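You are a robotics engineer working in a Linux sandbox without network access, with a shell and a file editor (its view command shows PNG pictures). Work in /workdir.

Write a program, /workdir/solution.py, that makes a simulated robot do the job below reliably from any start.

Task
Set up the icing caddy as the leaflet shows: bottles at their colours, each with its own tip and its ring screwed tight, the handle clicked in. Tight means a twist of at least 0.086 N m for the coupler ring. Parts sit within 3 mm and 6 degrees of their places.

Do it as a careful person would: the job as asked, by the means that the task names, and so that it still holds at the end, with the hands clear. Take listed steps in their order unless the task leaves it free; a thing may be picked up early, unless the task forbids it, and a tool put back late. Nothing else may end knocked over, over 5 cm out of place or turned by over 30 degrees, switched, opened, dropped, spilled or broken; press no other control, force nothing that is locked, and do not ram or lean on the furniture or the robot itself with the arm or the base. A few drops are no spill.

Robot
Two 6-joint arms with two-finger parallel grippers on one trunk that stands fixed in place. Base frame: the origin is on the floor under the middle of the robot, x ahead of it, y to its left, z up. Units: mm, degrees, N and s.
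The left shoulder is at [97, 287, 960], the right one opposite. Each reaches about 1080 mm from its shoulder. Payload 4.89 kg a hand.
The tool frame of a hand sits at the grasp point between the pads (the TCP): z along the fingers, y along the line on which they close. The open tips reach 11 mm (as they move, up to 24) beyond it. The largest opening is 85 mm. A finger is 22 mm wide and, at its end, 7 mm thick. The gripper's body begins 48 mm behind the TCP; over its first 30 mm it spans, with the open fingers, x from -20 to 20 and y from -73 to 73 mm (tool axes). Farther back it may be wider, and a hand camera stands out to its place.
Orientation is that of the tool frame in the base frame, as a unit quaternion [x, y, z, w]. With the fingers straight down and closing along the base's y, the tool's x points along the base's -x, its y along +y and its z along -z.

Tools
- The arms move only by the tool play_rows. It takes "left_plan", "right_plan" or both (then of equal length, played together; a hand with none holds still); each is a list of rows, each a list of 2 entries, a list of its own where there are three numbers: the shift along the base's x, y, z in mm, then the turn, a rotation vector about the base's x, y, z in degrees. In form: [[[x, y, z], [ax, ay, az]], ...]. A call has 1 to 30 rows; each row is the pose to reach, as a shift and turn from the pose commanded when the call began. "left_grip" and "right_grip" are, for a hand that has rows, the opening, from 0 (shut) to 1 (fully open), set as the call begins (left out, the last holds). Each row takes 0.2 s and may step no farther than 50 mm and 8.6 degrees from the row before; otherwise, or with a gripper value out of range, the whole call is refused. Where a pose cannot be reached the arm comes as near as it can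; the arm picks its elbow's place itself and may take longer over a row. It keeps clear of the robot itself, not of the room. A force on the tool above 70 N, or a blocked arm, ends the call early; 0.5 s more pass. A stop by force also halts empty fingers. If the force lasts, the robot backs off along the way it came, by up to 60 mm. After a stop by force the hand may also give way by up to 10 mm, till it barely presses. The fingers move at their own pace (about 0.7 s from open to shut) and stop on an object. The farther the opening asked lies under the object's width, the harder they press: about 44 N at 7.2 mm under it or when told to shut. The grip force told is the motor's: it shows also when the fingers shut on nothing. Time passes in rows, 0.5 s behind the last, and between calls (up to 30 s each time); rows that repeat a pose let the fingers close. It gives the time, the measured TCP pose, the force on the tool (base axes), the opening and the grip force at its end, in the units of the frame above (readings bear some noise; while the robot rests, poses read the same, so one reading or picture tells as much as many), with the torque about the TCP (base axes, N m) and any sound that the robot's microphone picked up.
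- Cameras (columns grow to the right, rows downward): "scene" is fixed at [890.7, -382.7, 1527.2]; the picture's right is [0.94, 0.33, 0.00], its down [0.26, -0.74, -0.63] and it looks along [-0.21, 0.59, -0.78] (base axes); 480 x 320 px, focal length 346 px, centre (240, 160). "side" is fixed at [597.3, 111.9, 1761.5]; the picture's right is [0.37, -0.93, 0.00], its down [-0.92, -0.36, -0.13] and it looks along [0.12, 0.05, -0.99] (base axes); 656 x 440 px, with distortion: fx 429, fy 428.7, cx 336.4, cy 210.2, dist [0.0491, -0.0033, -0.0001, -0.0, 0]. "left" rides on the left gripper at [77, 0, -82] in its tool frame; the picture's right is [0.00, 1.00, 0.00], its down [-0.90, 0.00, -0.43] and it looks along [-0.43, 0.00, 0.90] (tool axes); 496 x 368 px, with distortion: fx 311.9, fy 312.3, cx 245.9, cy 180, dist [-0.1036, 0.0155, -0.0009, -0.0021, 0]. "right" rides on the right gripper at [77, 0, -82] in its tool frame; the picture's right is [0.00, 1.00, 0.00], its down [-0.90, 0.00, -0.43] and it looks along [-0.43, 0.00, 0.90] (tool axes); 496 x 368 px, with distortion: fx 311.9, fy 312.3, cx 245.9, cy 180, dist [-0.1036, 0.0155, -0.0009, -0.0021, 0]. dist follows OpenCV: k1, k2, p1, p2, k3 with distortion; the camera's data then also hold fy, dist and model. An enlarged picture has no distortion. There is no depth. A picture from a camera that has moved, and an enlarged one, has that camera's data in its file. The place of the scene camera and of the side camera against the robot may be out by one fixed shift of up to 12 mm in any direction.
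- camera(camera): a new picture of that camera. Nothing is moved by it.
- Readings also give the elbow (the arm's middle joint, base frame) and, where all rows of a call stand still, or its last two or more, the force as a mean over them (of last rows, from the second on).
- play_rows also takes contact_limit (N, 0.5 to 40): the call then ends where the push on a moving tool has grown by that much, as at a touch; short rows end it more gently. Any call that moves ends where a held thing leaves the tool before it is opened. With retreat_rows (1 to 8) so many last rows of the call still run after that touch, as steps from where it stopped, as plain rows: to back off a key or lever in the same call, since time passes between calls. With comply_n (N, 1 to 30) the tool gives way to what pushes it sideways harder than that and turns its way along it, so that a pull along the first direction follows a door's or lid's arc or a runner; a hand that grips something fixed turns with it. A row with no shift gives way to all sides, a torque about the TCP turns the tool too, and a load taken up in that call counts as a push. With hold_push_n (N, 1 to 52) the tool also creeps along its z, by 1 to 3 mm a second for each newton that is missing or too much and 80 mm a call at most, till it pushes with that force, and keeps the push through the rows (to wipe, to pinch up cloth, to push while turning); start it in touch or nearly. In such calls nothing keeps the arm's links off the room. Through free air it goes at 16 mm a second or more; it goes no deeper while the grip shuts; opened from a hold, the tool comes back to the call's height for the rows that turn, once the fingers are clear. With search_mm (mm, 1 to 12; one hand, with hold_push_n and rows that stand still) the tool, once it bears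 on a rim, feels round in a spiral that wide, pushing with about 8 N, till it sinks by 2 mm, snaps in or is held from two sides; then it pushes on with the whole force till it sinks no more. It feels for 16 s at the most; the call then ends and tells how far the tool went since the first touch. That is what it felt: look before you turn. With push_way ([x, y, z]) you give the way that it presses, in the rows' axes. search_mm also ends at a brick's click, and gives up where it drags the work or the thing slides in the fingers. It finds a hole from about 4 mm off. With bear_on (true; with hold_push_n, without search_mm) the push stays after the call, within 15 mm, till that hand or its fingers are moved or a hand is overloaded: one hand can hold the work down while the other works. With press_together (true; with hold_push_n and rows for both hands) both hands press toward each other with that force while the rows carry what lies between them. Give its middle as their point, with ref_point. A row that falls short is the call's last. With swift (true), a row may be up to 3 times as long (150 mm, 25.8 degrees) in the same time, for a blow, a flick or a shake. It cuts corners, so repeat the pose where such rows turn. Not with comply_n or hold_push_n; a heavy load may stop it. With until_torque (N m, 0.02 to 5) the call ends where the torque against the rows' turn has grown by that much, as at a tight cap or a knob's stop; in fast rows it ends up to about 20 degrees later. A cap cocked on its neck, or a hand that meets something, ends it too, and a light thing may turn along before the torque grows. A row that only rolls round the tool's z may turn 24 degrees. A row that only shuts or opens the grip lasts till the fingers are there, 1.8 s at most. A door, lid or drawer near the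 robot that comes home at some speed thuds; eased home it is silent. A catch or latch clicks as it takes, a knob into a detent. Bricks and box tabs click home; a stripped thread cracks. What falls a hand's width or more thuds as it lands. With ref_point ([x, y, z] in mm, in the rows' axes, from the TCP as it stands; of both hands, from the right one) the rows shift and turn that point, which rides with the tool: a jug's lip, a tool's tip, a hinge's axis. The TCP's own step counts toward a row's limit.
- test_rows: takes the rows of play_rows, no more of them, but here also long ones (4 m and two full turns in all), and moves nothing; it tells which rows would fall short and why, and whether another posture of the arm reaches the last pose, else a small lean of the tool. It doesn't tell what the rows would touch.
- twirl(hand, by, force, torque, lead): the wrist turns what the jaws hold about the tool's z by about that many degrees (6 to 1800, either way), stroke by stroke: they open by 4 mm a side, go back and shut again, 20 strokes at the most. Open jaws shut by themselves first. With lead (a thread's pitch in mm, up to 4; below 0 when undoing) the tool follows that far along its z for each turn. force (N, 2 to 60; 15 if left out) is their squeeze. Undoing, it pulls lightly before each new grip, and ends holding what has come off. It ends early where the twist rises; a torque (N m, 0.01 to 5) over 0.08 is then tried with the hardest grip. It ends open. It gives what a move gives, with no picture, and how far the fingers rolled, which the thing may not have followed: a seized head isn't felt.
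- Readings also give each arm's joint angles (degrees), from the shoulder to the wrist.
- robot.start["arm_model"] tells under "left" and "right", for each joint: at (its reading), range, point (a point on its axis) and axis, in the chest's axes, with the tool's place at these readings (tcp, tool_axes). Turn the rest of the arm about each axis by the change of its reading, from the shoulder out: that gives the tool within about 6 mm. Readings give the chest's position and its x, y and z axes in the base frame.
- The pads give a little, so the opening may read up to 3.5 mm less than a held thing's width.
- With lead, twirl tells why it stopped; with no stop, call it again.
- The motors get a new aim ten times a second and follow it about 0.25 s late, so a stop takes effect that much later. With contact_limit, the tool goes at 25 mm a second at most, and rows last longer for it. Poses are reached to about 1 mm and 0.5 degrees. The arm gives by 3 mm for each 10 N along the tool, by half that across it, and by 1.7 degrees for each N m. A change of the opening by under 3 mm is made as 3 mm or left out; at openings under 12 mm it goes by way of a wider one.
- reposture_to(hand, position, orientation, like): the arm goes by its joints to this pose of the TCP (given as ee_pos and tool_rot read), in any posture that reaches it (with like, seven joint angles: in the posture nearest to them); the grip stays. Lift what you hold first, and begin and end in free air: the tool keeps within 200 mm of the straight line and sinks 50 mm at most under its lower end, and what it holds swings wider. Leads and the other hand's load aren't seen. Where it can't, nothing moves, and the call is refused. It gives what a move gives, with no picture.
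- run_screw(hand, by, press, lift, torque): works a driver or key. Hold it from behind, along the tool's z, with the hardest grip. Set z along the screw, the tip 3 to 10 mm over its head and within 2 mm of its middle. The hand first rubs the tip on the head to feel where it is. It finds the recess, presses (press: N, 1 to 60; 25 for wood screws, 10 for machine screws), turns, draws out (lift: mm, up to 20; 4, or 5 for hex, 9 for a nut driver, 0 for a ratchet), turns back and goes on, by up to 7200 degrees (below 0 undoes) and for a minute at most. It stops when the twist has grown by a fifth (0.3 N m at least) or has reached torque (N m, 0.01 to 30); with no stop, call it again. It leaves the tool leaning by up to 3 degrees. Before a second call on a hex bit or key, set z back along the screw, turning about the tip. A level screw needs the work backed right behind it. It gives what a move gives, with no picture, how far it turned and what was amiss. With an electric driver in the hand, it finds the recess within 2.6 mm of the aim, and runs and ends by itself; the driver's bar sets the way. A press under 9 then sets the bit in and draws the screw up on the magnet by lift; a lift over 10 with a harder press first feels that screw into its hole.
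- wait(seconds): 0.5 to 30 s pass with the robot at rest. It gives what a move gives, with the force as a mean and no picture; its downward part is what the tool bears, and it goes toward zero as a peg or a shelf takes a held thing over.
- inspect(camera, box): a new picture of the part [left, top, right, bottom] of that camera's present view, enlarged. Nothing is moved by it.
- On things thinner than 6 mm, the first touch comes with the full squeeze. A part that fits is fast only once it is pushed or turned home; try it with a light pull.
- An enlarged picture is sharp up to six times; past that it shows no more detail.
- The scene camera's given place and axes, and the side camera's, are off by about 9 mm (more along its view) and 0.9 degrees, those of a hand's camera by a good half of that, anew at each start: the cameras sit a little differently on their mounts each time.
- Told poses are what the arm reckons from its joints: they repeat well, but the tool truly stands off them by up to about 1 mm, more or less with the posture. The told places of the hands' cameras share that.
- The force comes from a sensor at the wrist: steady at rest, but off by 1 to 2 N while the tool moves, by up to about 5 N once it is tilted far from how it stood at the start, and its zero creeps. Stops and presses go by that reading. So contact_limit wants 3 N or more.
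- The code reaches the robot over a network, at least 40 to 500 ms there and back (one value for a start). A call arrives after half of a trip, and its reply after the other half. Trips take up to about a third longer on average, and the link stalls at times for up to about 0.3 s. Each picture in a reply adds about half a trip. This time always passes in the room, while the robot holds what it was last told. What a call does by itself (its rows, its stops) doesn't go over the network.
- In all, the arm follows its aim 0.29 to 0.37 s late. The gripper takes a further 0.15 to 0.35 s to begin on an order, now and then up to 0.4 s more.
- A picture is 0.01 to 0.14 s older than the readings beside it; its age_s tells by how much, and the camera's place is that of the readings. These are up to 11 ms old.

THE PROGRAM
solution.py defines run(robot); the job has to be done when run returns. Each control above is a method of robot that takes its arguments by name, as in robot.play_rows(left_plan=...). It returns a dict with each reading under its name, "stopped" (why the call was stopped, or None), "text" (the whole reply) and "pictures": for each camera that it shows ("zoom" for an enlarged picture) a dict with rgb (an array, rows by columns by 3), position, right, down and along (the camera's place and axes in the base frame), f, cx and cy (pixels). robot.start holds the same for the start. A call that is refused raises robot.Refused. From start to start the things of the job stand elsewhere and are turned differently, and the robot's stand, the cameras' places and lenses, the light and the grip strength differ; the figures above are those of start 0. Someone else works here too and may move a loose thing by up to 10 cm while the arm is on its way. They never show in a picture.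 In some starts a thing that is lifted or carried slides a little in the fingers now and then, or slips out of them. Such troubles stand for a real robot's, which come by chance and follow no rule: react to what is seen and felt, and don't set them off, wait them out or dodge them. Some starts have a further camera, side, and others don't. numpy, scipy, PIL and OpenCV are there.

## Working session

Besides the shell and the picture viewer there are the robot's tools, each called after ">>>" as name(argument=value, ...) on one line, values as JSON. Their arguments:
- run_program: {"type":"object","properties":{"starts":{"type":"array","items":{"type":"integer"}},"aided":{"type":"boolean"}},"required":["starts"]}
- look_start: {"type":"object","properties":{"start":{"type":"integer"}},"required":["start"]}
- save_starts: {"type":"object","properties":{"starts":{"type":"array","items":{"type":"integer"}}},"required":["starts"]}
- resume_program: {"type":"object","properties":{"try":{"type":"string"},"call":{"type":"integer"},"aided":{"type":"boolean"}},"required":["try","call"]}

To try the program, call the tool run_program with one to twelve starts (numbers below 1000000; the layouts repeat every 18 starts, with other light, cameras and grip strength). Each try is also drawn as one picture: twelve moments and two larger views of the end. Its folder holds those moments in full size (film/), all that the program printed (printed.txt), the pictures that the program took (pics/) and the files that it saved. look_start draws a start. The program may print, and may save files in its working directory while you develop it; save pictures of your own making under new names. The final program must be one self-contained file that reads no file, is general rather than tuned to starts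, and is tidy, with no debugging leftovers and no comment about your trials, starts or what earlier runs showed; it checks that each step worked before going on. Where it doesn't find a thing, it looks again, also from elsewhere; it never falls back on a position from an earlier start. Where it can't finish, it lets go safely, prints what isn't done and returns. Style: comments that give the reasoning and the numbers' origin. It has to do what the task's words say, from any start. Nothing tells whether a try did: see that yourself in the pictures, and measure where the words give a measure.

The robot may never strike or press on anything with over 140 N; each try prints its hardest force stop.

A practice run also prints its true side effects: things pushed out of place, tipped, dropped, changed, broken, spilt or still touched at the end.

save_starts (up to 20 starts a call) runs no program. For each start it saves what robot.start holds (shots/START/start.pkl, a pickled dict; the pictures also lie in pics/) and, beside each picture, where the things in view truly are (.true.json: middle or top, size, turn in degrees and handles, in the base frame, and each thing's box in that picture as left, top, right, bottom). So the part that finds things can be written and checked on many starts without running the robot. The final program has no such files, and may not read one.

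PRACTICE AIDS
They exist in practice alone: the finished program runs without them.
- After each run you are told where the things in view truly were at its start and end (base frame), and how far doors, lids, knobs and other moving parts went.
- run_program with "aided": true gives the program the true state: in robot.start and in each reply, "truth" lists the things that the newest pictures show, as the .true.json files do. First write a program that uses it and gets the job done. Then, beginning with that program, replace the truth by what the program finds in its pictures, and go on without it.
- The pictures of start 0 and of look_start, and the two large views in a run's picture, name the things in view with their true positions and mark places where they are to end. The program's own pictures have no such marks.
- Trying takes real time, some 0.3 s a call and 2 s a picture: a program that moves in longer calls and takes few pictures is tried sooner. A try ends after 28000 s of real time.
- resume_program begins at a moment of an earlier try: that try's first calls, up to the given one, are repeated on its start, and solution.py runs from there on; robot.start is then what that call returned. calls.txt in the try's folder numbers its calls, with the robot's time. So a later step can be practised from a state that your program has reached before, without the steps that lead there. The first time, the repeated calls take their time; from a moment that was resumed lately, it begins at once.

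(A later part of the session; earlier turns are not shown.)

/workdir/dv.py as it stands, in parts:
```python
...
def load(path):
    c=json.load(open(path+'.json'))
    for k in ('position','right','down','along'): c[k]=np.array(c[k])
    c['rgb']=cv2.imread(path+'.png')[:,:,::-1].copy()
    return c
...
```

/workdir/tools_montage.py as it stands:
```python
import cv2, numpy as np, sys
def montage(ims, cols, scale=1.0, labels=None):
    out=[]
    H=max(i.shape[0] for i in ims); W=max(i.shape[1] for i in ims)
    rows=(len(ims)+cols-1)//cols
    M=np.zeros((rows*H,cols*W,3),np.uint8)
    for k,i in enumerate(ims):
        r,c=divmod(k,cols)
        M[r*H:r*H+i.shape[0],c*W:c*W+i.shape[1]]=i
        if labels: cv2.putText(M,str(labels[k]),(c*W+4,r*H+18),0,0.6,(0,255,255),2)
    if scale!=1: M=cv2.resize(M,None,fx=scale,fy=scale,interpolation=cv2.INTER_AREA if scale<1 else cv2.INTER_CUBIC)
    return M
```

View /workdir/v/a.png

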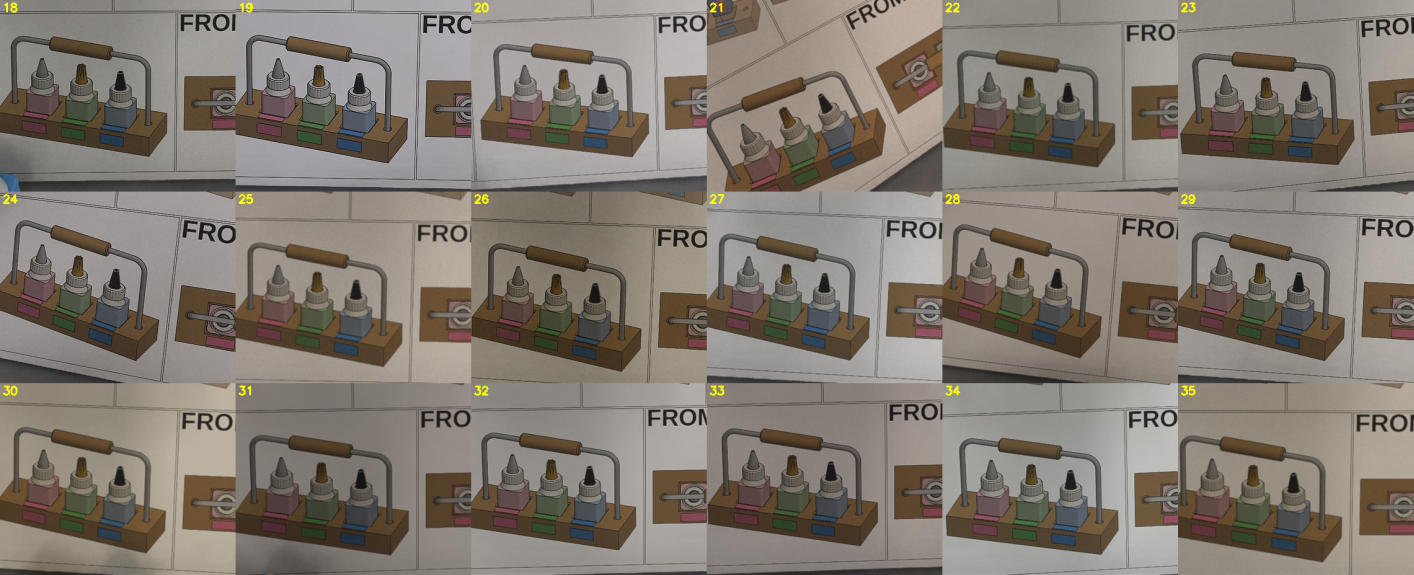

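View /workdir/v/b.png

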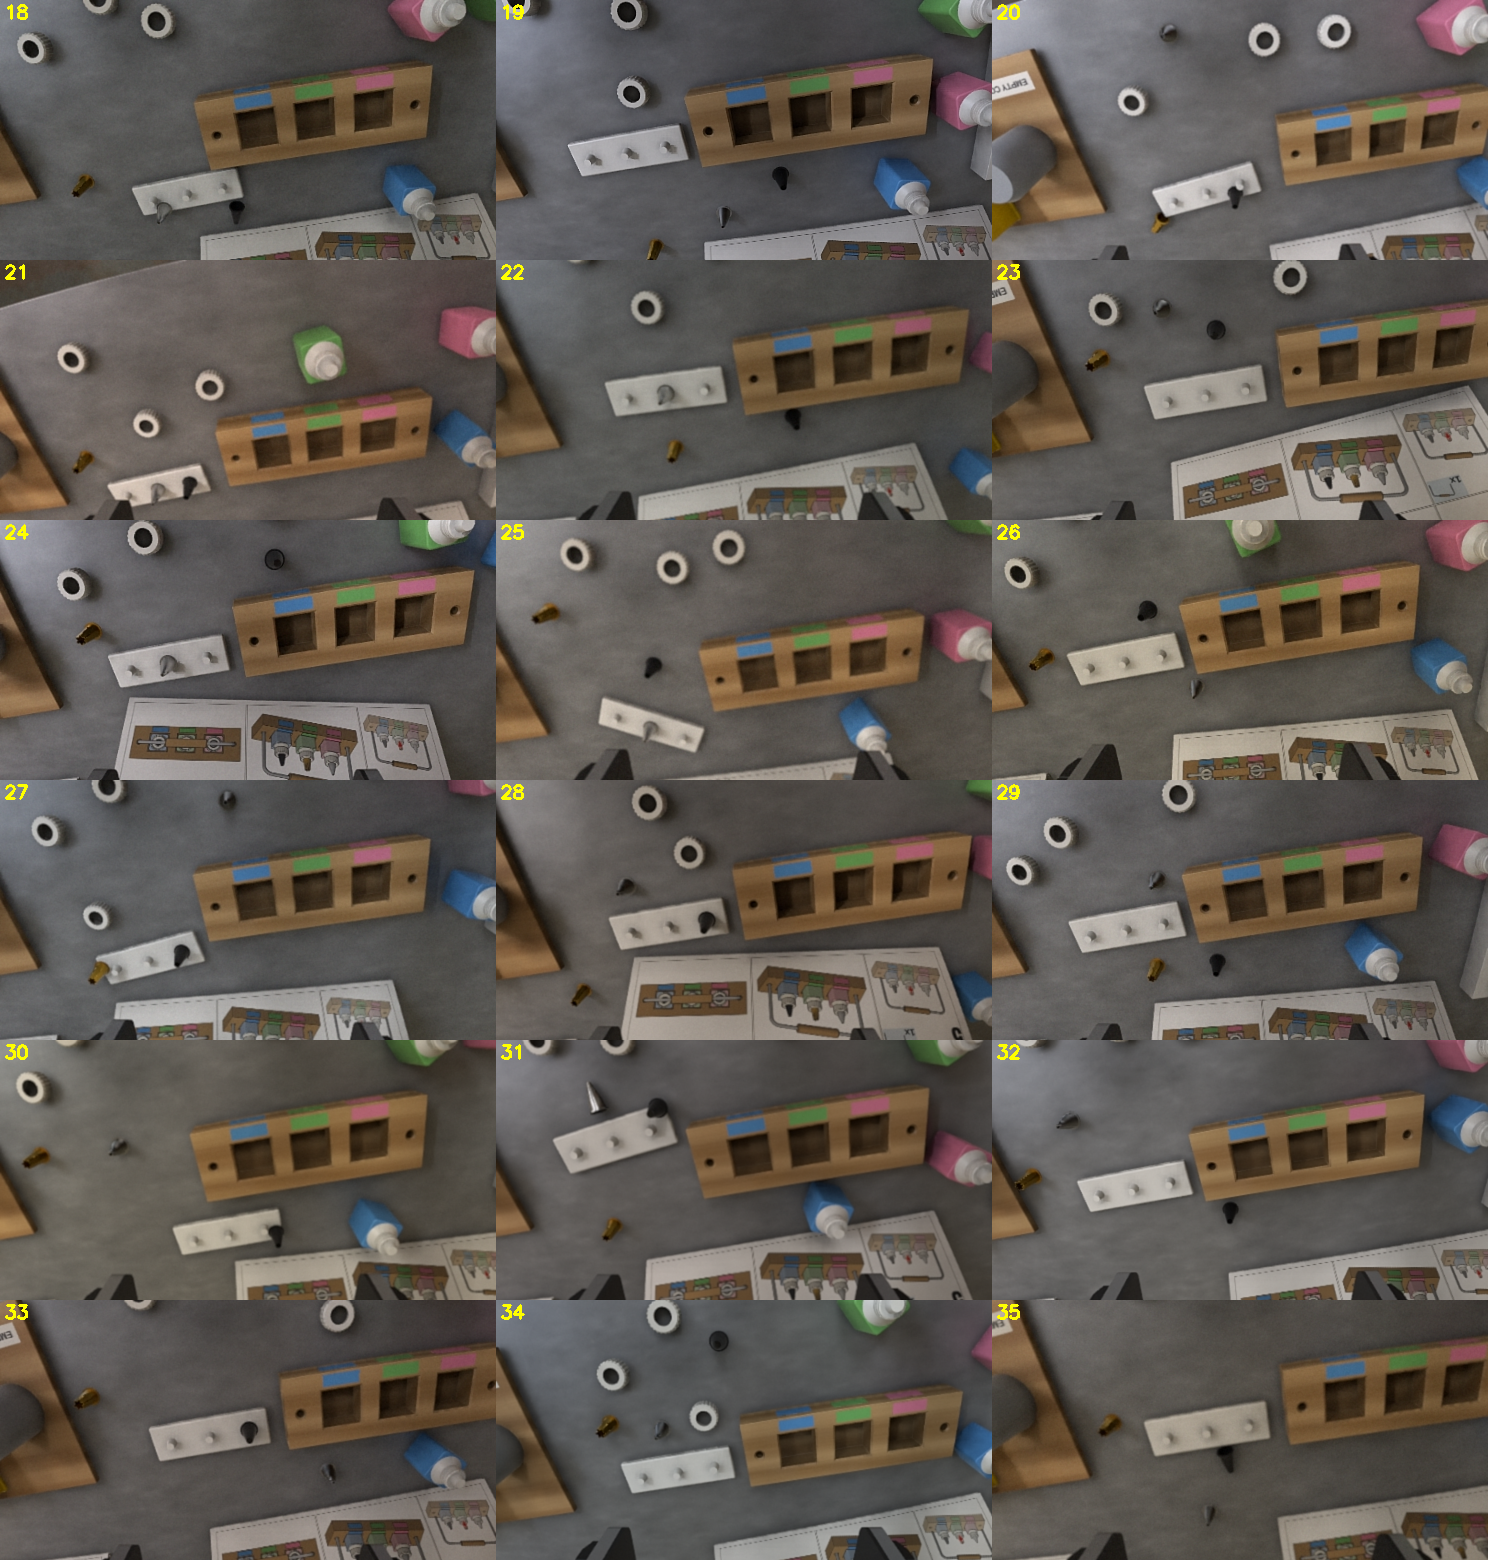

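```bash
mkdir -p /workdir/src; cd /workdir; cat > src/p1_shapes.py <<'E'
import itertools

import cv2
import numpy as np
from scipy import ndimage
from scipy.spatial.transform import Rotation

X, Y, Z = np.eye(3)


# ---------------------------------------------------------------------------------------------
# Poses: 4 x 4 matrices, in mm and degrees
# ---------------------------------------------------------------------------------------------

def unit(v):
    v = np.asarray(v, float)
    return v / np.maximum(np.linalg.norm(v, axis=-1, keepdims=True), 1e-9)


def frame(axes=np.eye(3), at=(0, 0, 0)):
    pose = np.eye(4)
    pose[:3, :3], pose[:3, 3] = axes, at
    return pose


def shift(*by):
    return frame(at=np.ravel(by))


def turn(axis, degrees, about=(0, 0, 0)):
    axes = Rotation.from_rotvec(unit(axis) * degrees, degrees=True).as_matrix()
    return frame(axes, about - axes @ about)


def inverse(pose):
    return frame(pose[:3, :3].T, -pose[:3, :3].T @ pose[:3, 3])


def carry(pose, points):
    return np.asarray(points, float) @ pose[:3, :3].T + pose[:3, 3]


def rotation_vector(pose):
    return Rotation.from_matrix(pose[:3, :3]).as_rotvec(degrees=True)


def angle_between(a, b):
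    return np.degrees(np.arccos(np.clip(np.sum(unit(a) * unit(b), -1), -1, 1)))


def heading(v):
    return np.degrees(np.arctan2(v[1], v[0]))


def wrap(degrees, period=360):
    return (degrees + period / 2) % period - period / 2


def lattice(*ranges):
    return np.stack(np.meshgrid(*ranges, indexing="ij"), -1).reshape(-1, len(ranges)).astype(float)


# ---------------------------------------------------------------------------------------------
# Shapes. A solid tells how far points are from it (for clearance and for what hides what) and
# which edges a camera at `eye` may see of it, as points with tangents.
# ---------------------------------------------------------------------------------------------

def line(a, b, pitch):
    """Points along an edge; its very ends are left out, where other edges meet it."""
    a, b = np.asarray(a, float), np.asarray(b, float)
    n = max(1, int(np.linalg.norm(b - a) / pitch))
    share = (np.arange(n) + 1) / (n + 1)
    return a + share[:, None] * (b - a), np.tile(unit(b - a), (n, 1))


def circle(centre, radius, pitch):
    angle = np.linspace(0, 2 * np.pi, max(10, int(2 * np.pi * radius / pitch)), endpoint=False)
    out = np.c_[np.cos(angle), np.sin(angle), 0 * angle]
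    return centre + radius * out, np.cross(Z, out)


def rectangle(centre, half_u, half_v, pitch):
    corners = [np.add(centre, np.multiply(half_u, i) + np.multiply(half_v, j))
               for i, j in ((-1, -1), (1, -1), (1, 1), (-1, 1))]
    return [line(corners[k - 1], corners[k], pitch) for k in range(4)]


def flanks(a, b, radius, eye, pitch):
    """Both outlines of a round bar from a to b."""
    points, tangents = line(a, b, pitch)
    side = radius * unit(np.cross(tangents, eye - points))
    return [(points + side, tangents), (points - side, tangents)] if radius else [(points, tangents)]


class Block:
    def __init__(self, centre, size, rounding=0.0):
        self.centre, self.rounding = np.array(centre, float), rounding
        self.half = np.array(size) / 2 - rounding

    def distance(self, points):
        q = np.abs(points - self.centre) - self.half
        return np.linalg.norm(np.maximum(q, 0), axis=-1) + np.minimum(q.max(-1), 0) - self.rounding

    def edges(self, eye, pitch):
        corners = lattice((-1, 1), (-1, 1), (-1, 1))
        return [edge for a, b in itertools.combinations(corners, 2) if np.sum(a != b) == 1
                for edge in flanks(self.centre + a * self.half, self.centre + b * self.half,
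                                   self.rounding, eye, pitch)]


class Bar:
    def __init__(self, a, b, radius):
        self.a, self.b, self.radius = np.array(a, float), np.array(b, float), radius

    def distance(self, points):
        along = self.b - self.a
        share = np.clip((points - self.a) @ along / (along @ along), 0, 1)
        return np.linalg.norm(points - self.a - share[..., None] * along, axis=-1) - self.radius

    def edges(self, eye, pitch):
        return flanks(self.a, self.b, self.radius, eye, pitch)


class Lathe:
    """A profile of (radius, height) pairs turned about an axis; `rims` are its sharp circles."""

    def __init__(self, profile, rims, pose=np.eye(4)):
        self.profile, self.rims, self.pose = np.array(profile, float), rims, pose
        self.back = inverse(pose)

    def distance(self, points):
        local = carry(self.back, points)
        r, z = np.hypot(local[..., 0], local[..., 1]), local[..., 2]
        nearest, inside = np.full(r.shape, np.inf), np.zeros(r.shape, bool)
        for (r0, z0), (r1, z1) in zip(self.profile, self.profile[1:]):
            dr, dz = r1 - r0, z1 - z0
            share = np.clip(((r - r0) * dr + (z - z0) * dz) / (dr * dr + dz * dz), 0, 1)
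            nearest = np.minimum(nearest, (r - r0 - share * dr) ** 2 + (z - z0 - share * dz) ** 2)
            if dz:
                inside ^= ((z0 > z) != (z1 > z)) & (r < r0 + (z - z0) * dr / dz)
        return np.where(inside, -1, 1) * np.sqrt(nearest)

    def edges(self, eye, pitch):
        eye = carry(self.back, eye)
        found = [circle(z * Z, r, pitch) for r, z in self.profile[list(self.rims)]]
        for (r0, z0), (r1, z1) in zip(self.profile, self.profile[1:]):
            if z1 - z0 < 3:
                continue
            # A cone's outline lies where its normal is square to the line of sight.
            cosine = (r0 + (r1 - r0) / (z1 - z0) * (eye[2] - z0)) / max(np.hypot(*eye[:2]), 1e-6)
            if abs(cosine) < 0.9:
                for angle in np.arctan2(eye[1], eye[0]) + np.arccos(cosine) * np.array([-1, 1]):
                    out = np.array([np.cos(angle), np.sin(angle), 0])
                    found.append(line(r0 * out + z0 * Z, r1 * out + z1 * Z, pitch))
        return [(carry(self.pose, p), t @ self.pose[:3, :3].T) for p, t in found]


class Shape:
    """Solids, drawn edges (`marks`) and, as `bounds`, the corners of a box round it all."""

    def __init__(self, solids, low, high, pitch, marks=()):
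        self.solids, self.pitch, self.marks = solids, pitch, list(marks)
        self.box = Block(np.add(low, high) / 2, np.subtract(high, low))
        self.bounds = lattice(*zip(low, high))

    def distance(self, points, exact_within=25):
        result = self.box.distance(points)
        near = result < exact_within
        if near.any():
            result[near] = np.min([solid.distance(points[near]) for solid in self.solids], 0)
        return result

    def edges(self, eye):
        found = self.marks + [edge for solid in self.solids for edge in solid.edges(eye, self.pitch)]
        return np.vstack([p for p, _ in found]), np.vstack([t for _, t in found])


# The parts' dimensions, as measured on them. Each frame has its origin under the part's middle.
POCKET_X = {"pink": 65.0, "green": 0.0, "blue": -65.0}  # caddy: x along it, y to the colour labels
CADDY_TOP, POCKET_FLOOR, LABEL_Y = 40.0, 12.0, 33.0
LEG_X, LEG_DEPTH = 114.0, 20.0      # the handle's legs and the caddy's holes for them
GRIP_Z, REST_FLOOR = 140.0, 4.0     # the wooden grip over the legs' ends; the ends in the rest
BODY_TOP, NECK_TOP, BOTTLE_TOP = 60.0, 82.0, 91.0
TIP_HEIGHT, RING_HEIGHT, RACK_TOP = 34.0, 17.0, 10.0
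RING_STARTS, RING_HOME = 75.0, 69.0  # the ring's lower edge on the bottle: two turns apart
THREAD_PITCH = 3.0
TIP_OF = {"pink": "silver", "green": "gold", "blue": "black"}  # the leaflet's step 3

CADDY = Shape(
    [Block((0, 0, 20), (260, 84, 40))], (-130, -42, 0), (130, 42, 40), 5,
    [edge for x in POCKET_X.values()
     for edge in rectangle((x, LABEL_Y, CADDY_TOP), 20.5 * X, 6.5 * Y, 3)]
    + [circle(np.array([x, 0, CADDY_TOP - 2.3]), 4.5, 2) for x in (-LEG_X, LEG_X)])
BOTTLE = Shape(
    [Block((0, 0, 30), (42, 42, 60), 3.0),
     Lathe([(0, 59), (19.3, 59), (19.3, 60), (12.8, 68), (12.8, 82), (7.5, 82), (6, 91), (0, 91)],
           (2, 4, 6))],
    (-21, -21, 0), (21, 21, 91), 3)
RING = Shape(
    [Lathe([(13.4, 0), (17, 0), (17, 15.5), (15.5, 17), (9.7, 17), (9.7, 14), (13.4, 14), (13.4, 0)],
           (0, 1, 2, 4))],
    (-17, -17, 0), (17, 17, 17), 2.5)
TIP_NOSE = {"silver": 2.5, "gold": 5.5, "black": 4.0}
TIPS = {name: Shape(
    [Lathe([(0, 0), (11, 0), (11, 1), (8.7, 1), (8.2, 10), (nose, 34), (0, 34)], (1, 5))],
    (-11, -11, 0), (11, 11, 34), 2) for name, nose in TIP_NOSE.items()}
RACK = Shape(
    [Block((0, 0, 5), (150, 48, 10), 2.0)]
    + [Lathe([(0, 9), (6.5, 9), (4.5, 22), (0, 22)], (2,), shift(x, 0, 0)) for x in (-50, 0, 50)],
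    (-75, -24, 0), (75, 24, 22), 4)
REST = Shape([Block((0, 0, 17), (268, 48, 34))], (-134, -24, 0), (134, 24, 34), 6)
HANDLE = Shape(
    [Lathe([(0, -50), (9.5, -50), (11, -48), (11, 48), (9.5, 50), (0, 50)], (1, 4),
           shift(0, 0, GRIP_Z) @ turn(Y, 90)),
     Bar((-96, 0, GRIP_Z), (96, 0, GRIP_Z), 4)]
    + [Bar((s * x0, 0, z0), (s * x1, 0, z1), 4) for s in (-1, 1)
       for x0, z0, x1, z1 in ((LEG_X, 4, LEG_X, 122), (LEG_X, 122, 109, 135), (109, 135, 96, GRIP_Z))],
    (-118, -11, 0), (118, 11, 151), 5)


class Thing:
    def __init__(self, name, shape, pose):
        self.name, self.shape, self.pose = name, shape, pose

    @property
    def middle(self):
        return carry(self.pose, self.shape.box.centre)

    @property
    def tilt(self):
        return angle_between(self.pose[:3, 2], Z)

    def at(self, pose):
        return Thing(self.name, self.shape, pose)

    def distance(self, points, exact_within=25):
        return self.shape.distance(carry(inverse(self.pose), points), exact_within)


E
cat > src/p2_view.py <<'E'
# ---------------------------------------------------------------------------------------------
# The hand and its camera (tool frame)
# ---------------------------------------------------------------------------------------------

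CAMERA_TILT = 25.5  # the camera looks this far from the tool's z, towards the fingers
NOMINAL_MOUNT = shift(77, 0, -82) @ turn(Y, -CAMERA_TILT) @ turn(Z, 90)


def finger_reach(opening):
    """How far the fingers' ends lie beyond the TCP; they swing forward as they shut."""
    return np.interp(opening, (0, 20, 34, 45, 60, 85), (23.8, 24.1, 23.1, 21.8, 19.0, 10.8))


def finger_parts(opening):
    """Corners of each finger's pad, of the metal behind it and of its links."""
    inner, end = opening / 2, finger_reach(opening)
    pad = lattice((-11, 11), (inner, inner + 7), (end - 38, end))
    back = lattice((-8, 8), (inner + 7, inner + 14), (end - 40, end - 8))
    links = np.vstack([lattice((-19, 19), (inner + 1, inner + 16), (end - 37,)),
                       lattice((-15, 15), (inner + 32,), (end - 44,)),
                       lattice((-19, 19), (8, 68), (-72,))])
    return [part * (1, side, 1) for part in (pad, back, links) for side in (-1, 1)]


class Eye:
    """What is learnt about one hand's camera: how it sits, and the bench's grey in its pictures."""

    def __init__(self):
        self.mount, self.grey, self.calibrated = NOMINAL_MOUNT, None, False


class View:
    """One picture from a hand, with the tool's pose and opening as it was taken."""

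    def __init__(self, picture, tool, opening, eye):
        self.rgb, self.tool, self.opening, self.eye = picture["rgb"], tool, opening, eye
        self.focal = np.array([picture["f"], picture.get("fy", picture["f"])])
        self.centre = np.array([picture["cx"], picture["cy"]]) - 0.5  # pixel 0 spans 0 to 1
        self.dist = picture.get("dist")
        self.size = np.array(self.rgb.shape[1::-1])
        self.cache = {}

    @property
    def pose(self):
        return self.tool @ self.eye.mount

    def project(self, points, pose=None):
        local = carry(inverse(self.pose if pose is None else pose), points)
        xy = local[..., :2] / np.maximum(local[..., 2:], 1.0)
        if self.dist is not None:
            k1, k2, p1, p2, k3 = self.dist
            x, y = xy[..., 0], xy[..., 1]
            r2 = np.minimum(x * x + y * y, 2.0)  # the polynomial holds only inside the picture
            radial = 1 + r2 * (k1 + r2 * (k2 + r2 * k3))
            xy = np.stack([x * radial + 2 * p1 * x * y + p2 * (r2 + 2 * x * x),
                           y * radial + p1 * (r2 + 2 * y * y) + 2 * p2 * x * y], -1)
        return xy * self.focal + self.centre

    def pixels_per_mm(self, point):
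        return self.focal[0] / max(carry(inverse(self.pose), point)[2], 20.0)

    def cached(self, key, make):
        if key not in self.cache:
            self.cache[key] = make()
        return self.cache[key]

    def unmasked(self):
        """1 where the picture shows the room, 0 on the hand's own fingers and along the border."""
        def make():
            mask = np.ones(self.rgb.shape[:2], np.uint8)
            for part in finger_parts(self.opening):
                between = np.vstack([part * s + part[k] * (1 - s)
                                     for k in range(len(part)) for s in (0.33, 1)])
                pixels = self.project(carry(self.tool, between)).clip(-5000, 5000)
                cv2.fillConvexPoly(mask, cv2.convexHull(pixels.astype(np.int32)), 0)
            margin = int(0.8 * self.pixels_per_mm(self.tool[:3, 3])) + 1
            return cv2.erode(mask, np.ones((2 * margin + 1,) * 2, np.uint8), borderValue=0).astype("f4")
        return self.cached(("mask", self.eye.calibrated), make)

    def shows(self, pixels):
        return sample(self.unmasked(), pixels) > 0.99

    def colour(self, blur=0.7):
        """The picture in units of the bench's grey, which takes out brightness and colour cast."""
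        return self.cached(("colour", blur), lambda: cv2.GaussianBlur(
            (self.rgb / self.eye.grey).astype("f4"), (0, 0), blur))

    def slopes(self, blur):
        """The colour gradient's products (xx, xy, yy), scaled so that a step reads as its height."""
        def make():
            image = np.sqrt(self.colour(blur)) * 2.5 * np.hypot(blur, 0.8)
            gx, gy = (cv2.Sobel(image, -1, i, 1 - i) / 8 for i in (1, 0))
            return np.dstack([(gx * gx).sum(2), (gx * gy).sum(2), (gy * gy).sum(2)])
        return self.cached(("slopes", blur), make)


def sample(image, pixels):
    """The image's values at any array of pixel positions; 0 outside it."""
    flat = np.asarray(pixels, "f4").reshape(-1, 2).clip(-9, 9000)
    rows = np.resize(flat, (len(flat) // 1024 + 1, 1024, 2))  # remap wants a picture-like array
    values = cv2.remap(image, rows, None, cv2.INTER_LINEAR).reshape((-1,) + image.shape[2:])
    return values[:len(flat)].reshape(np.shape(pixels)[:-1] + image.shape[2:])


# ---------------------------------------------------------------------------------------------
# Fitting a shape's edges to pictures
# ---------------------------------------------------------------------------------------------

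SIGHT_STEPS = np.cumsum(np.linspace(0.8, 14, 22))  # finer near the edge, out to 160 mm


def hidden(points, eye, things):
    """Which points the things hide from a camera at `eye`."""
    way = points[:, None] + SIGHT_STEPS[:, None] * unit(eye - points)[:, None]
    result = np.zeros(len(points), bool)
    if len(points):
        low, high = way.min((0, 1)), way.max((0, 1))
        for thing in things:
            corners = carry(thing.pose, thing.shape.bounds)
            if np.all(corners.min(0) < high) and np.all(corners.max(0) > low):
                result |= (thing.distance(way, 0) < -0.2).any(1)
    return result


def seen_edges(thing, view, others=()):
    """The thing's edge points that the view should show, and their normals in the picture."""
    eye = view.pose[:3, 3]
    points, tangents = thing.shape.edges(carry(inverse(thing.pose), eye))
    points, tangents = carry(thing.pose, points), tangents @ thing.pose[:3, :3].T
    pixels = view.project(points)
    along = view.project(points + 0.1 * tangents) - pixels
    keep = view.shows(pixels)
    keep[keep] = ~hidden(points[keep], eye, [thing, *others])
    return points[keep], unit(along[keep])[:, ::-1] * (1, -1)


def edge_evidence(view, pixels, normals, blur):
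    """Near 1 on a clear edge of that direction, 0 on a plain surface, below 0 across an edge."""
    xx, xy, yy = np.moveaxis(sample(view.slopes(blur), pixels), -1, 0)
    across = xx * normals[:, 0] ** 2 + 2 * xy * normals[:, 0] * normals[:, 1] + yy * normals[:, 1] ** 2
    across, along = np.sqrt(np.maximum(across, 0)), np.sqrt(np.maximum(xx + yy - across, 0))
    return (across - along) / (across + along + 0.08)  # 0.08: a few times the cameras' grain


def match(thing, views, others=(), offsets=np.zeros((1, 3)), slack=0.4):
    """Mean edge evidence for the thing at each of the offsets, give or take `slack` mm."""
    total, count = np.zeros(len(offsets)), 15.0  # a few edge points alone are not to convince
    for view in views:
        points, normals = seen_edges(thing, view, others)
        if len(points):
            blur = 1.5 ** round(np.log(max(1.0, slack * view.pixels_per_mm(thing.middle))) / np.log(1.5))
            total += edge_evidence(view, view.project(points + offsets[:, None]), normals, blur).sum(1)
            count += len(points)
    return total / count


def nearest_edges(view, pixels, normals, reach):
    """For each pixel, the way along its normal to the likeliest edge, and that edge's weight."""
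    steps = np.arange(-np.ceil(reach) - 2, np.ceil(reach) + 2.1, 0.5)
    across = pixels[:, None] + steps[:, None] * normals[:, None]
    aside = normals[:, None, ::-1] * (1.5, -1.5)
    profile = sum(sample(view.colour(), across + k * aside) for k in (-1, 0, 1)) / 3
    slope = np.linalg.norm(profile[:, 4:] - profile[:, :-4], axis=-1)
    slope *= view.shows(across)[:, 2:-2]
    steps = steps[2:-2]
    inner = slope[:, 1:-1]
    peaks = np.sqrt(inner) * (inner >= slope[:, :-2]) * (inner > slope[:, 2:])
    k = 1 + np.argmax(peaks * np.exp(-(steps[1:-1] / reach) ** 2), 1)
    before, top, after = (slope[np.arange(len(k)), k + d] for d in (-1, 0, 1))
    between = np.clip(0.5 * (after - before) / np.maximum(2 * top - before - after, 1e-6), -1, 1)
    return steps[k] + 0.5 * between, peaks.any(1) * top ** 2 / (top ** 2 + 0.08 ** 2)


def nudge(pose, ways, amounts, pivot):
    """The pose moved along and turned about axes: `ways` holds (is it a turn, axis) pairs."""
    for (turns, axis), amount in zip(ways, amounts):
        pose = (turn(axis, amount, pivot) if turns else shift(amount * axis)) @ pose
    return pose


SLIDE = [(False, X), (False, Y)]
SWIVEL = SLIDE + [(True, Z)]
RISE = [(False, Z)]
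TILT = [(True, X), (True, Y)]
ANY_WAY = SWIVEL + RISE + TILT


def fit(thing, views, ways, others=(), reach=3.0, calibrate=False):
    """The thing moved, in the given ways, until its edges lie on the pictures' edges.

    Edges are sought within `reach` mm, then ever nearer. With `calibrate`, the mount of the views'
    camera is solved for as well; the views then have to come from well-turned poses of the tool.
    """
    eye, n = views[0].eye, len(ways)
    mount_ways = ANY_WAY if calibrate else []
    for within in np.geomspace(reach, 0.6, 7):
        rows, misses, weights = [], [], []
        for view in views:
            points, normals = seen_edges(thing, view, others)
            if not len(points):
                continue
            scale, pixels = view.pixels_per_mm(thing.middle), view.project(points)
            reach_px = max(within * scale, 1.5)
            miss, weight = nearest_edges(view, pixels, normals, reach_px)
            moved = [view.project(carry(nudge(np.eye(4), [way], [0.01], thing.middle), points))
                     for way in ways]
            moved += [view.project(points, view.pose @ nudge(np.eye(4), [way], [0.01], 0 * Z))
                      for way in mount_ways]
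            rows.append(np.stack([((m - pixels) * normals).sum(1) / 0.01 for m in moved], 1) / reach_px)
            misses.append(miss / reach_px)
            weights.append(weight)
        if not rows:
            break
        rows, misses, weights = np.vstack(rows), np.concatenate(misses), np.concatenate(weights)
        step = np.zeros(rows.shape[1])
        for _ in range(5):  # Cauchy weights, so that stray edges lose their say
            w = weights / (1 + ((misses - rows @ step) / 0.35) ** 2)
            step = np.linalg.solve(rows.T @ (w[:, None] * rows) + 0.02 * np.eye(len(step)),
                                   rows.T @ (w * misses))
        thing = thing.at(nudge(thing.pose, ways, step[:n], thing.middle))
        if calibrate:
            eye.mount = eye.mount @ nudge(np.eye(4), mount_ways, step[n:], 0 * Z)
    return thing


E
cat > dev.py <<'E'
import glob,pickle,sys,time
exec(''.join(open(f).read() for f in sorted(glob.glob('/workdir/src/p*.py'))))
from tools_montage import montage
np.set_printoptions(precision=2,suppress=True,linewidth=220)
def mkview(d,eye):
    c=d['cam']; Rc=np.c_[c['right'],c['down'],c['along']]; u,_,vt=np.linalg.svd(Rc)
    tool=frame(u@vt@NOMINAL_MOUNT[:3,:3].T,d['p'])
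    v=View(c,tool,d['w'],eye); v.tag=d['tag']; return v
def loadset(s):
    D,T=pickle.load(open(f'/workdir/data/{s}.pkl','rb')); eye=Eye()
    V=[mkview(d,eye) for d in D]
    eye.grey=np.median(np.vstack([v.rgb[20:200,60:-60].reshape(-1,3) for v in V if v.tag=='survey']),0)
    return V,T,eye
def draw(view,things,scale=1,others=()):
    im=np.clip(view.rgb/view.eye.grey*95,0,255).astype(np.uint8)[:,:,::-1]
    im=cv2.resize(im,None,fx=scale,fy=scale,interpolation=cv2.INTER_CUBIC).copy()
    for t in things:
        p,n=seen_edges(t,view,[o for o in list(things)+list(others) if o is not t])
        for u in view.project(p): cv2.circle(im,tuple(((u+.5)*scale*8-4).astype(int)),6,(0,0,255),-1,cv2.LINE_AA,3)
    m=cv2.resize(view.unmasked(),None,fx=scale,fy=scale,interpolation=cv2.INTER_NEAREST).astype(np.uint8)
    cv2.drawContours(im,cv2.findContours(m,cv2.RETR_LIST,cv2.CHAIN_APPROX_NONE)[0],-1,(0,255,0),1)
    return im
E
cat > t_cal.py <<'E'
from dev import *
for s in range(18,36):
    V,T,eye=loadset(s); t0=time.time()
    c=np.array(T['icing caddy']['centre'])
    cad=Thing('caddy',CADDY,shift(c-[0,0,20])@turn(Z,90))
    Zs=[v for v in V if v.tag=='calibz']; Fs=[v for v in V if v.tag=='calib']
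    cad=fit(cad,Fs,SWIVEL+RISE,reach=10,calibrate=True)
    cad=fit(cad,Zs,SWIVEL+RISE,reach=3,calibrate=True)
    d=inverse(NOMINAL_MOUNT)@eye.mount
    per=[ (fit(cad,[v],SWIVEL,reach=2).pose[:2,3]-cad.pose[:2,3]) for v in Zs+Fs[:1]+V[:3]]
    print(s,cad.pose[:3,3]-c+[0,0,20],round(heading(cad.pose[:,0]),2),'mount',eye.mount[:3,3]-NOMINAL_MOUNT[:3,3],rotation_vector(d),match(cad,Zs),np.round(np.ravel(per),1),round(time.time()-t0,1))
    if s==20: cv2.imwrite('v/a.png',montage([draw(v,[cad],1.5) for v in (Zs[0],Zs[1],Zs[3],Fs[2])],2))
E
python3 t_cal.py
```

```text
18 [  1.16  -1.5  -39.92] 85.38 mount [ 2.17  2.23 41.16] [ 0.64 -2.02  4.12] [0.43] [ 0.2 -0.3  0.2  2.5 -0.2  0.1  0.   0.6  0.  -0.2 -4.4 -0.5 -1.9 -0.3 -1.2 -2.4] 0.5
19 [-0.09 -0.37 -0.75] 89.84 mount [ 0.51 -0.51 13.46] [ 0.53  0.04 -0.12] [0.69] [ 0.   0.   0.   0.3  0.  -0.1 -0.   0.1  0.1 -0.  -0.6 -0.9 -0.5 -0.6 -0.3 -0.6] 0.4
20 [-0.1  -0.63 -0.41] 90.12 mount [ 7.12  1.97 -6.24] [ 0.16 -0.13  0.31] [0.66] [-0.  -0.  -0.   0.2  0.   0.  -0.   0.  -0.2 -0.1  0.1  0.3 -0.1  0.  -0.5  1. ] 0.5
21 [ 0.08 -0.51 -0.73] 89.44 mount [-6.99 -1.76  7.46] [ 0.41 -0.66  0.83] [0.64] [-0.   0.   0.  -0.1 -0.  -0.1  0.   0.1 -0.  -0.  -0.8 -2.6 -0.7 -1.3  0.5 -1.1] 0.4
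22 [ 0.93 -0.76 -1.8 ] 89.82 mount [-3.92 -2.13 -0.62] [ 0.64  0.03 -0.04] [0.66] [-0.   0.  -0.   0.3  0.  -0.  -0.  -0.1  0.  -0.   0.5 -0.9 -0.  -0.4  0.3 -0.3] 0.5
23 [-0.95  0.68 -1.58] 89.95 mount [ 1.32 -3.61  1.5 ] [-0.   -0.   -0.02] [0.68] [ 0.  -0.  -0.   0.1  0.  -0.2 -0.  -0.3 -0.  -0.  -0.  -0.6 -0.2 -0.3 -0.2  0.6] 0.4
24 [0.25 0.05 0.53] 89.93 mount [1.32 3.13 4.16] [ 0.07  0.17 -0.03] [0.68] [-0.  -0.  -0.   0.1  0.  -0.  -0.   0.7  0.1 -0.1  0.2 -0.2  0.1  0.1  0.1  0.5] 0.5
25 [ 0.25 -0.08 -0.75] 90.06 mount [-2.68  0.02 -1.34] [-0.13 -0.28 -0.5 ] [0.64] [-0.  -0.  -0.   0.2  0.   0.  -0.  -0.1  0.  -0.   0.6 -0.1  0.2 -0.2 -0.2  0.2] 0.4
26 [-0.14 -0.33 -2.17] 89.81 mount [-3.71  3.71 -1.06] [-0.41 -0.15  0.43] [0.66] [ 0.   0.   0.  -0.1 -0.  -0.1  0.   0.2  0.2  0.  -0.4 -1.  -0.3 -0.7  0.2 -0.3] 0.5
27 [-0.23 -0.29 -2.01] 89.94 mount [ 4.28  1.78 -3.03] [-0.12 -0.55 -0.48] [0.66] [ 0.   0.  -0.  -0.1  0.   0.1 -0.  -0.  -0.  -0.  -0.4 -0.9 -0.4 -0.3 -0.5 -0.1] 0.4
28 [-0.02 -0.02 -0.33] 89.4 mount [0.93 4.4  0.8 ] [ 0.72 -0.78  0.26] [0.68] [ 0.   0.1 -0.  -0.2 -0.  -0.   0.  -0.   0.  -0.  -0.8 -2.3 -0.8 -0.5  0.9 -0.7] 0.4
29 [-0.37 -0.71 -0.6 ] 89.89 mount [1.11 0.5  1.01] [0.17 0.03 0.1 ] [0.67] [ 0.  -0.  -0.   0.1  0.   0.  -0.  -0.1  0.1 -0.   0.1 -0.6 -0.4 -0.2 -0.1 -0.4] 0.4
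30 [-0.27  0.14 -1.21] 90.21 mount [ 0.16 -0.48 -2.55] [ 0.29  0.19 -0.01] [0.66] [ 0.   0.  -0.   0.3  0.  -0.2 -0.   0.1  0.1  0.   0.7  0.2  0.4 -0.4 -0.3  0. ] 0.4
31 [-0.46 -0.61  0.05] 89.75 mount [-4.44  1.98  1.41] [ 0.3  -0.58  0.4 ] [0.68] [ 0.  -0.1  0.   0.2 -0.  -0.  -0.   0.7 -0.  -0.1 -0.3 -0.7 -0.4 -0.6 -0.1 -0.2] 0.4
32 [-0.26 -0.3  -0.13] 89.77 mount [ 1.19 -2.16 -7.18] [ 0.13 -0.68  0.56] [0.69] [ 0.  -0.   0.   0.  -0.   0.  -0.   0.2  0.  -0.  -0.8 -1.  -0.5 -0.7  0.  -0.1] 0.4
33 [-0.33 -0.92 -1.81] 90.17 mount [ 4.16 -3.22 -2.35] [ 0.06  0.44 -0.16] [0.67] [-0.  -0.1 -0.  -0.1  0.   0.1  0.  -0.2 -0.  -0.   0.2  0.4 -0.   0.1 -0.7  0.7] 0.4
34 [ 0.02  0.15 -0.14] 89.37 mount [-3.66 -0.79 -2.74] [0.17 0.03 0.42] [0.69] [-0.   0.  -0.   0.   0.  -0.1 -0.  -0.4  0.1  0.  -0.  -2.9 -0.6 -0.9  1.2 -1.1] 0.4
35 [0.54 1.17 0.34] 89.73 mount [-8.07 -2.34  8.34] [-0.05 -0.69 -0.01] [0.66] [-0.   0.1  0.   0.1  0.  -0.1  0.   0.8  0.   0.   0.7 -1.5  0.2 -0.2  1.3 -0. ] 0.4
```

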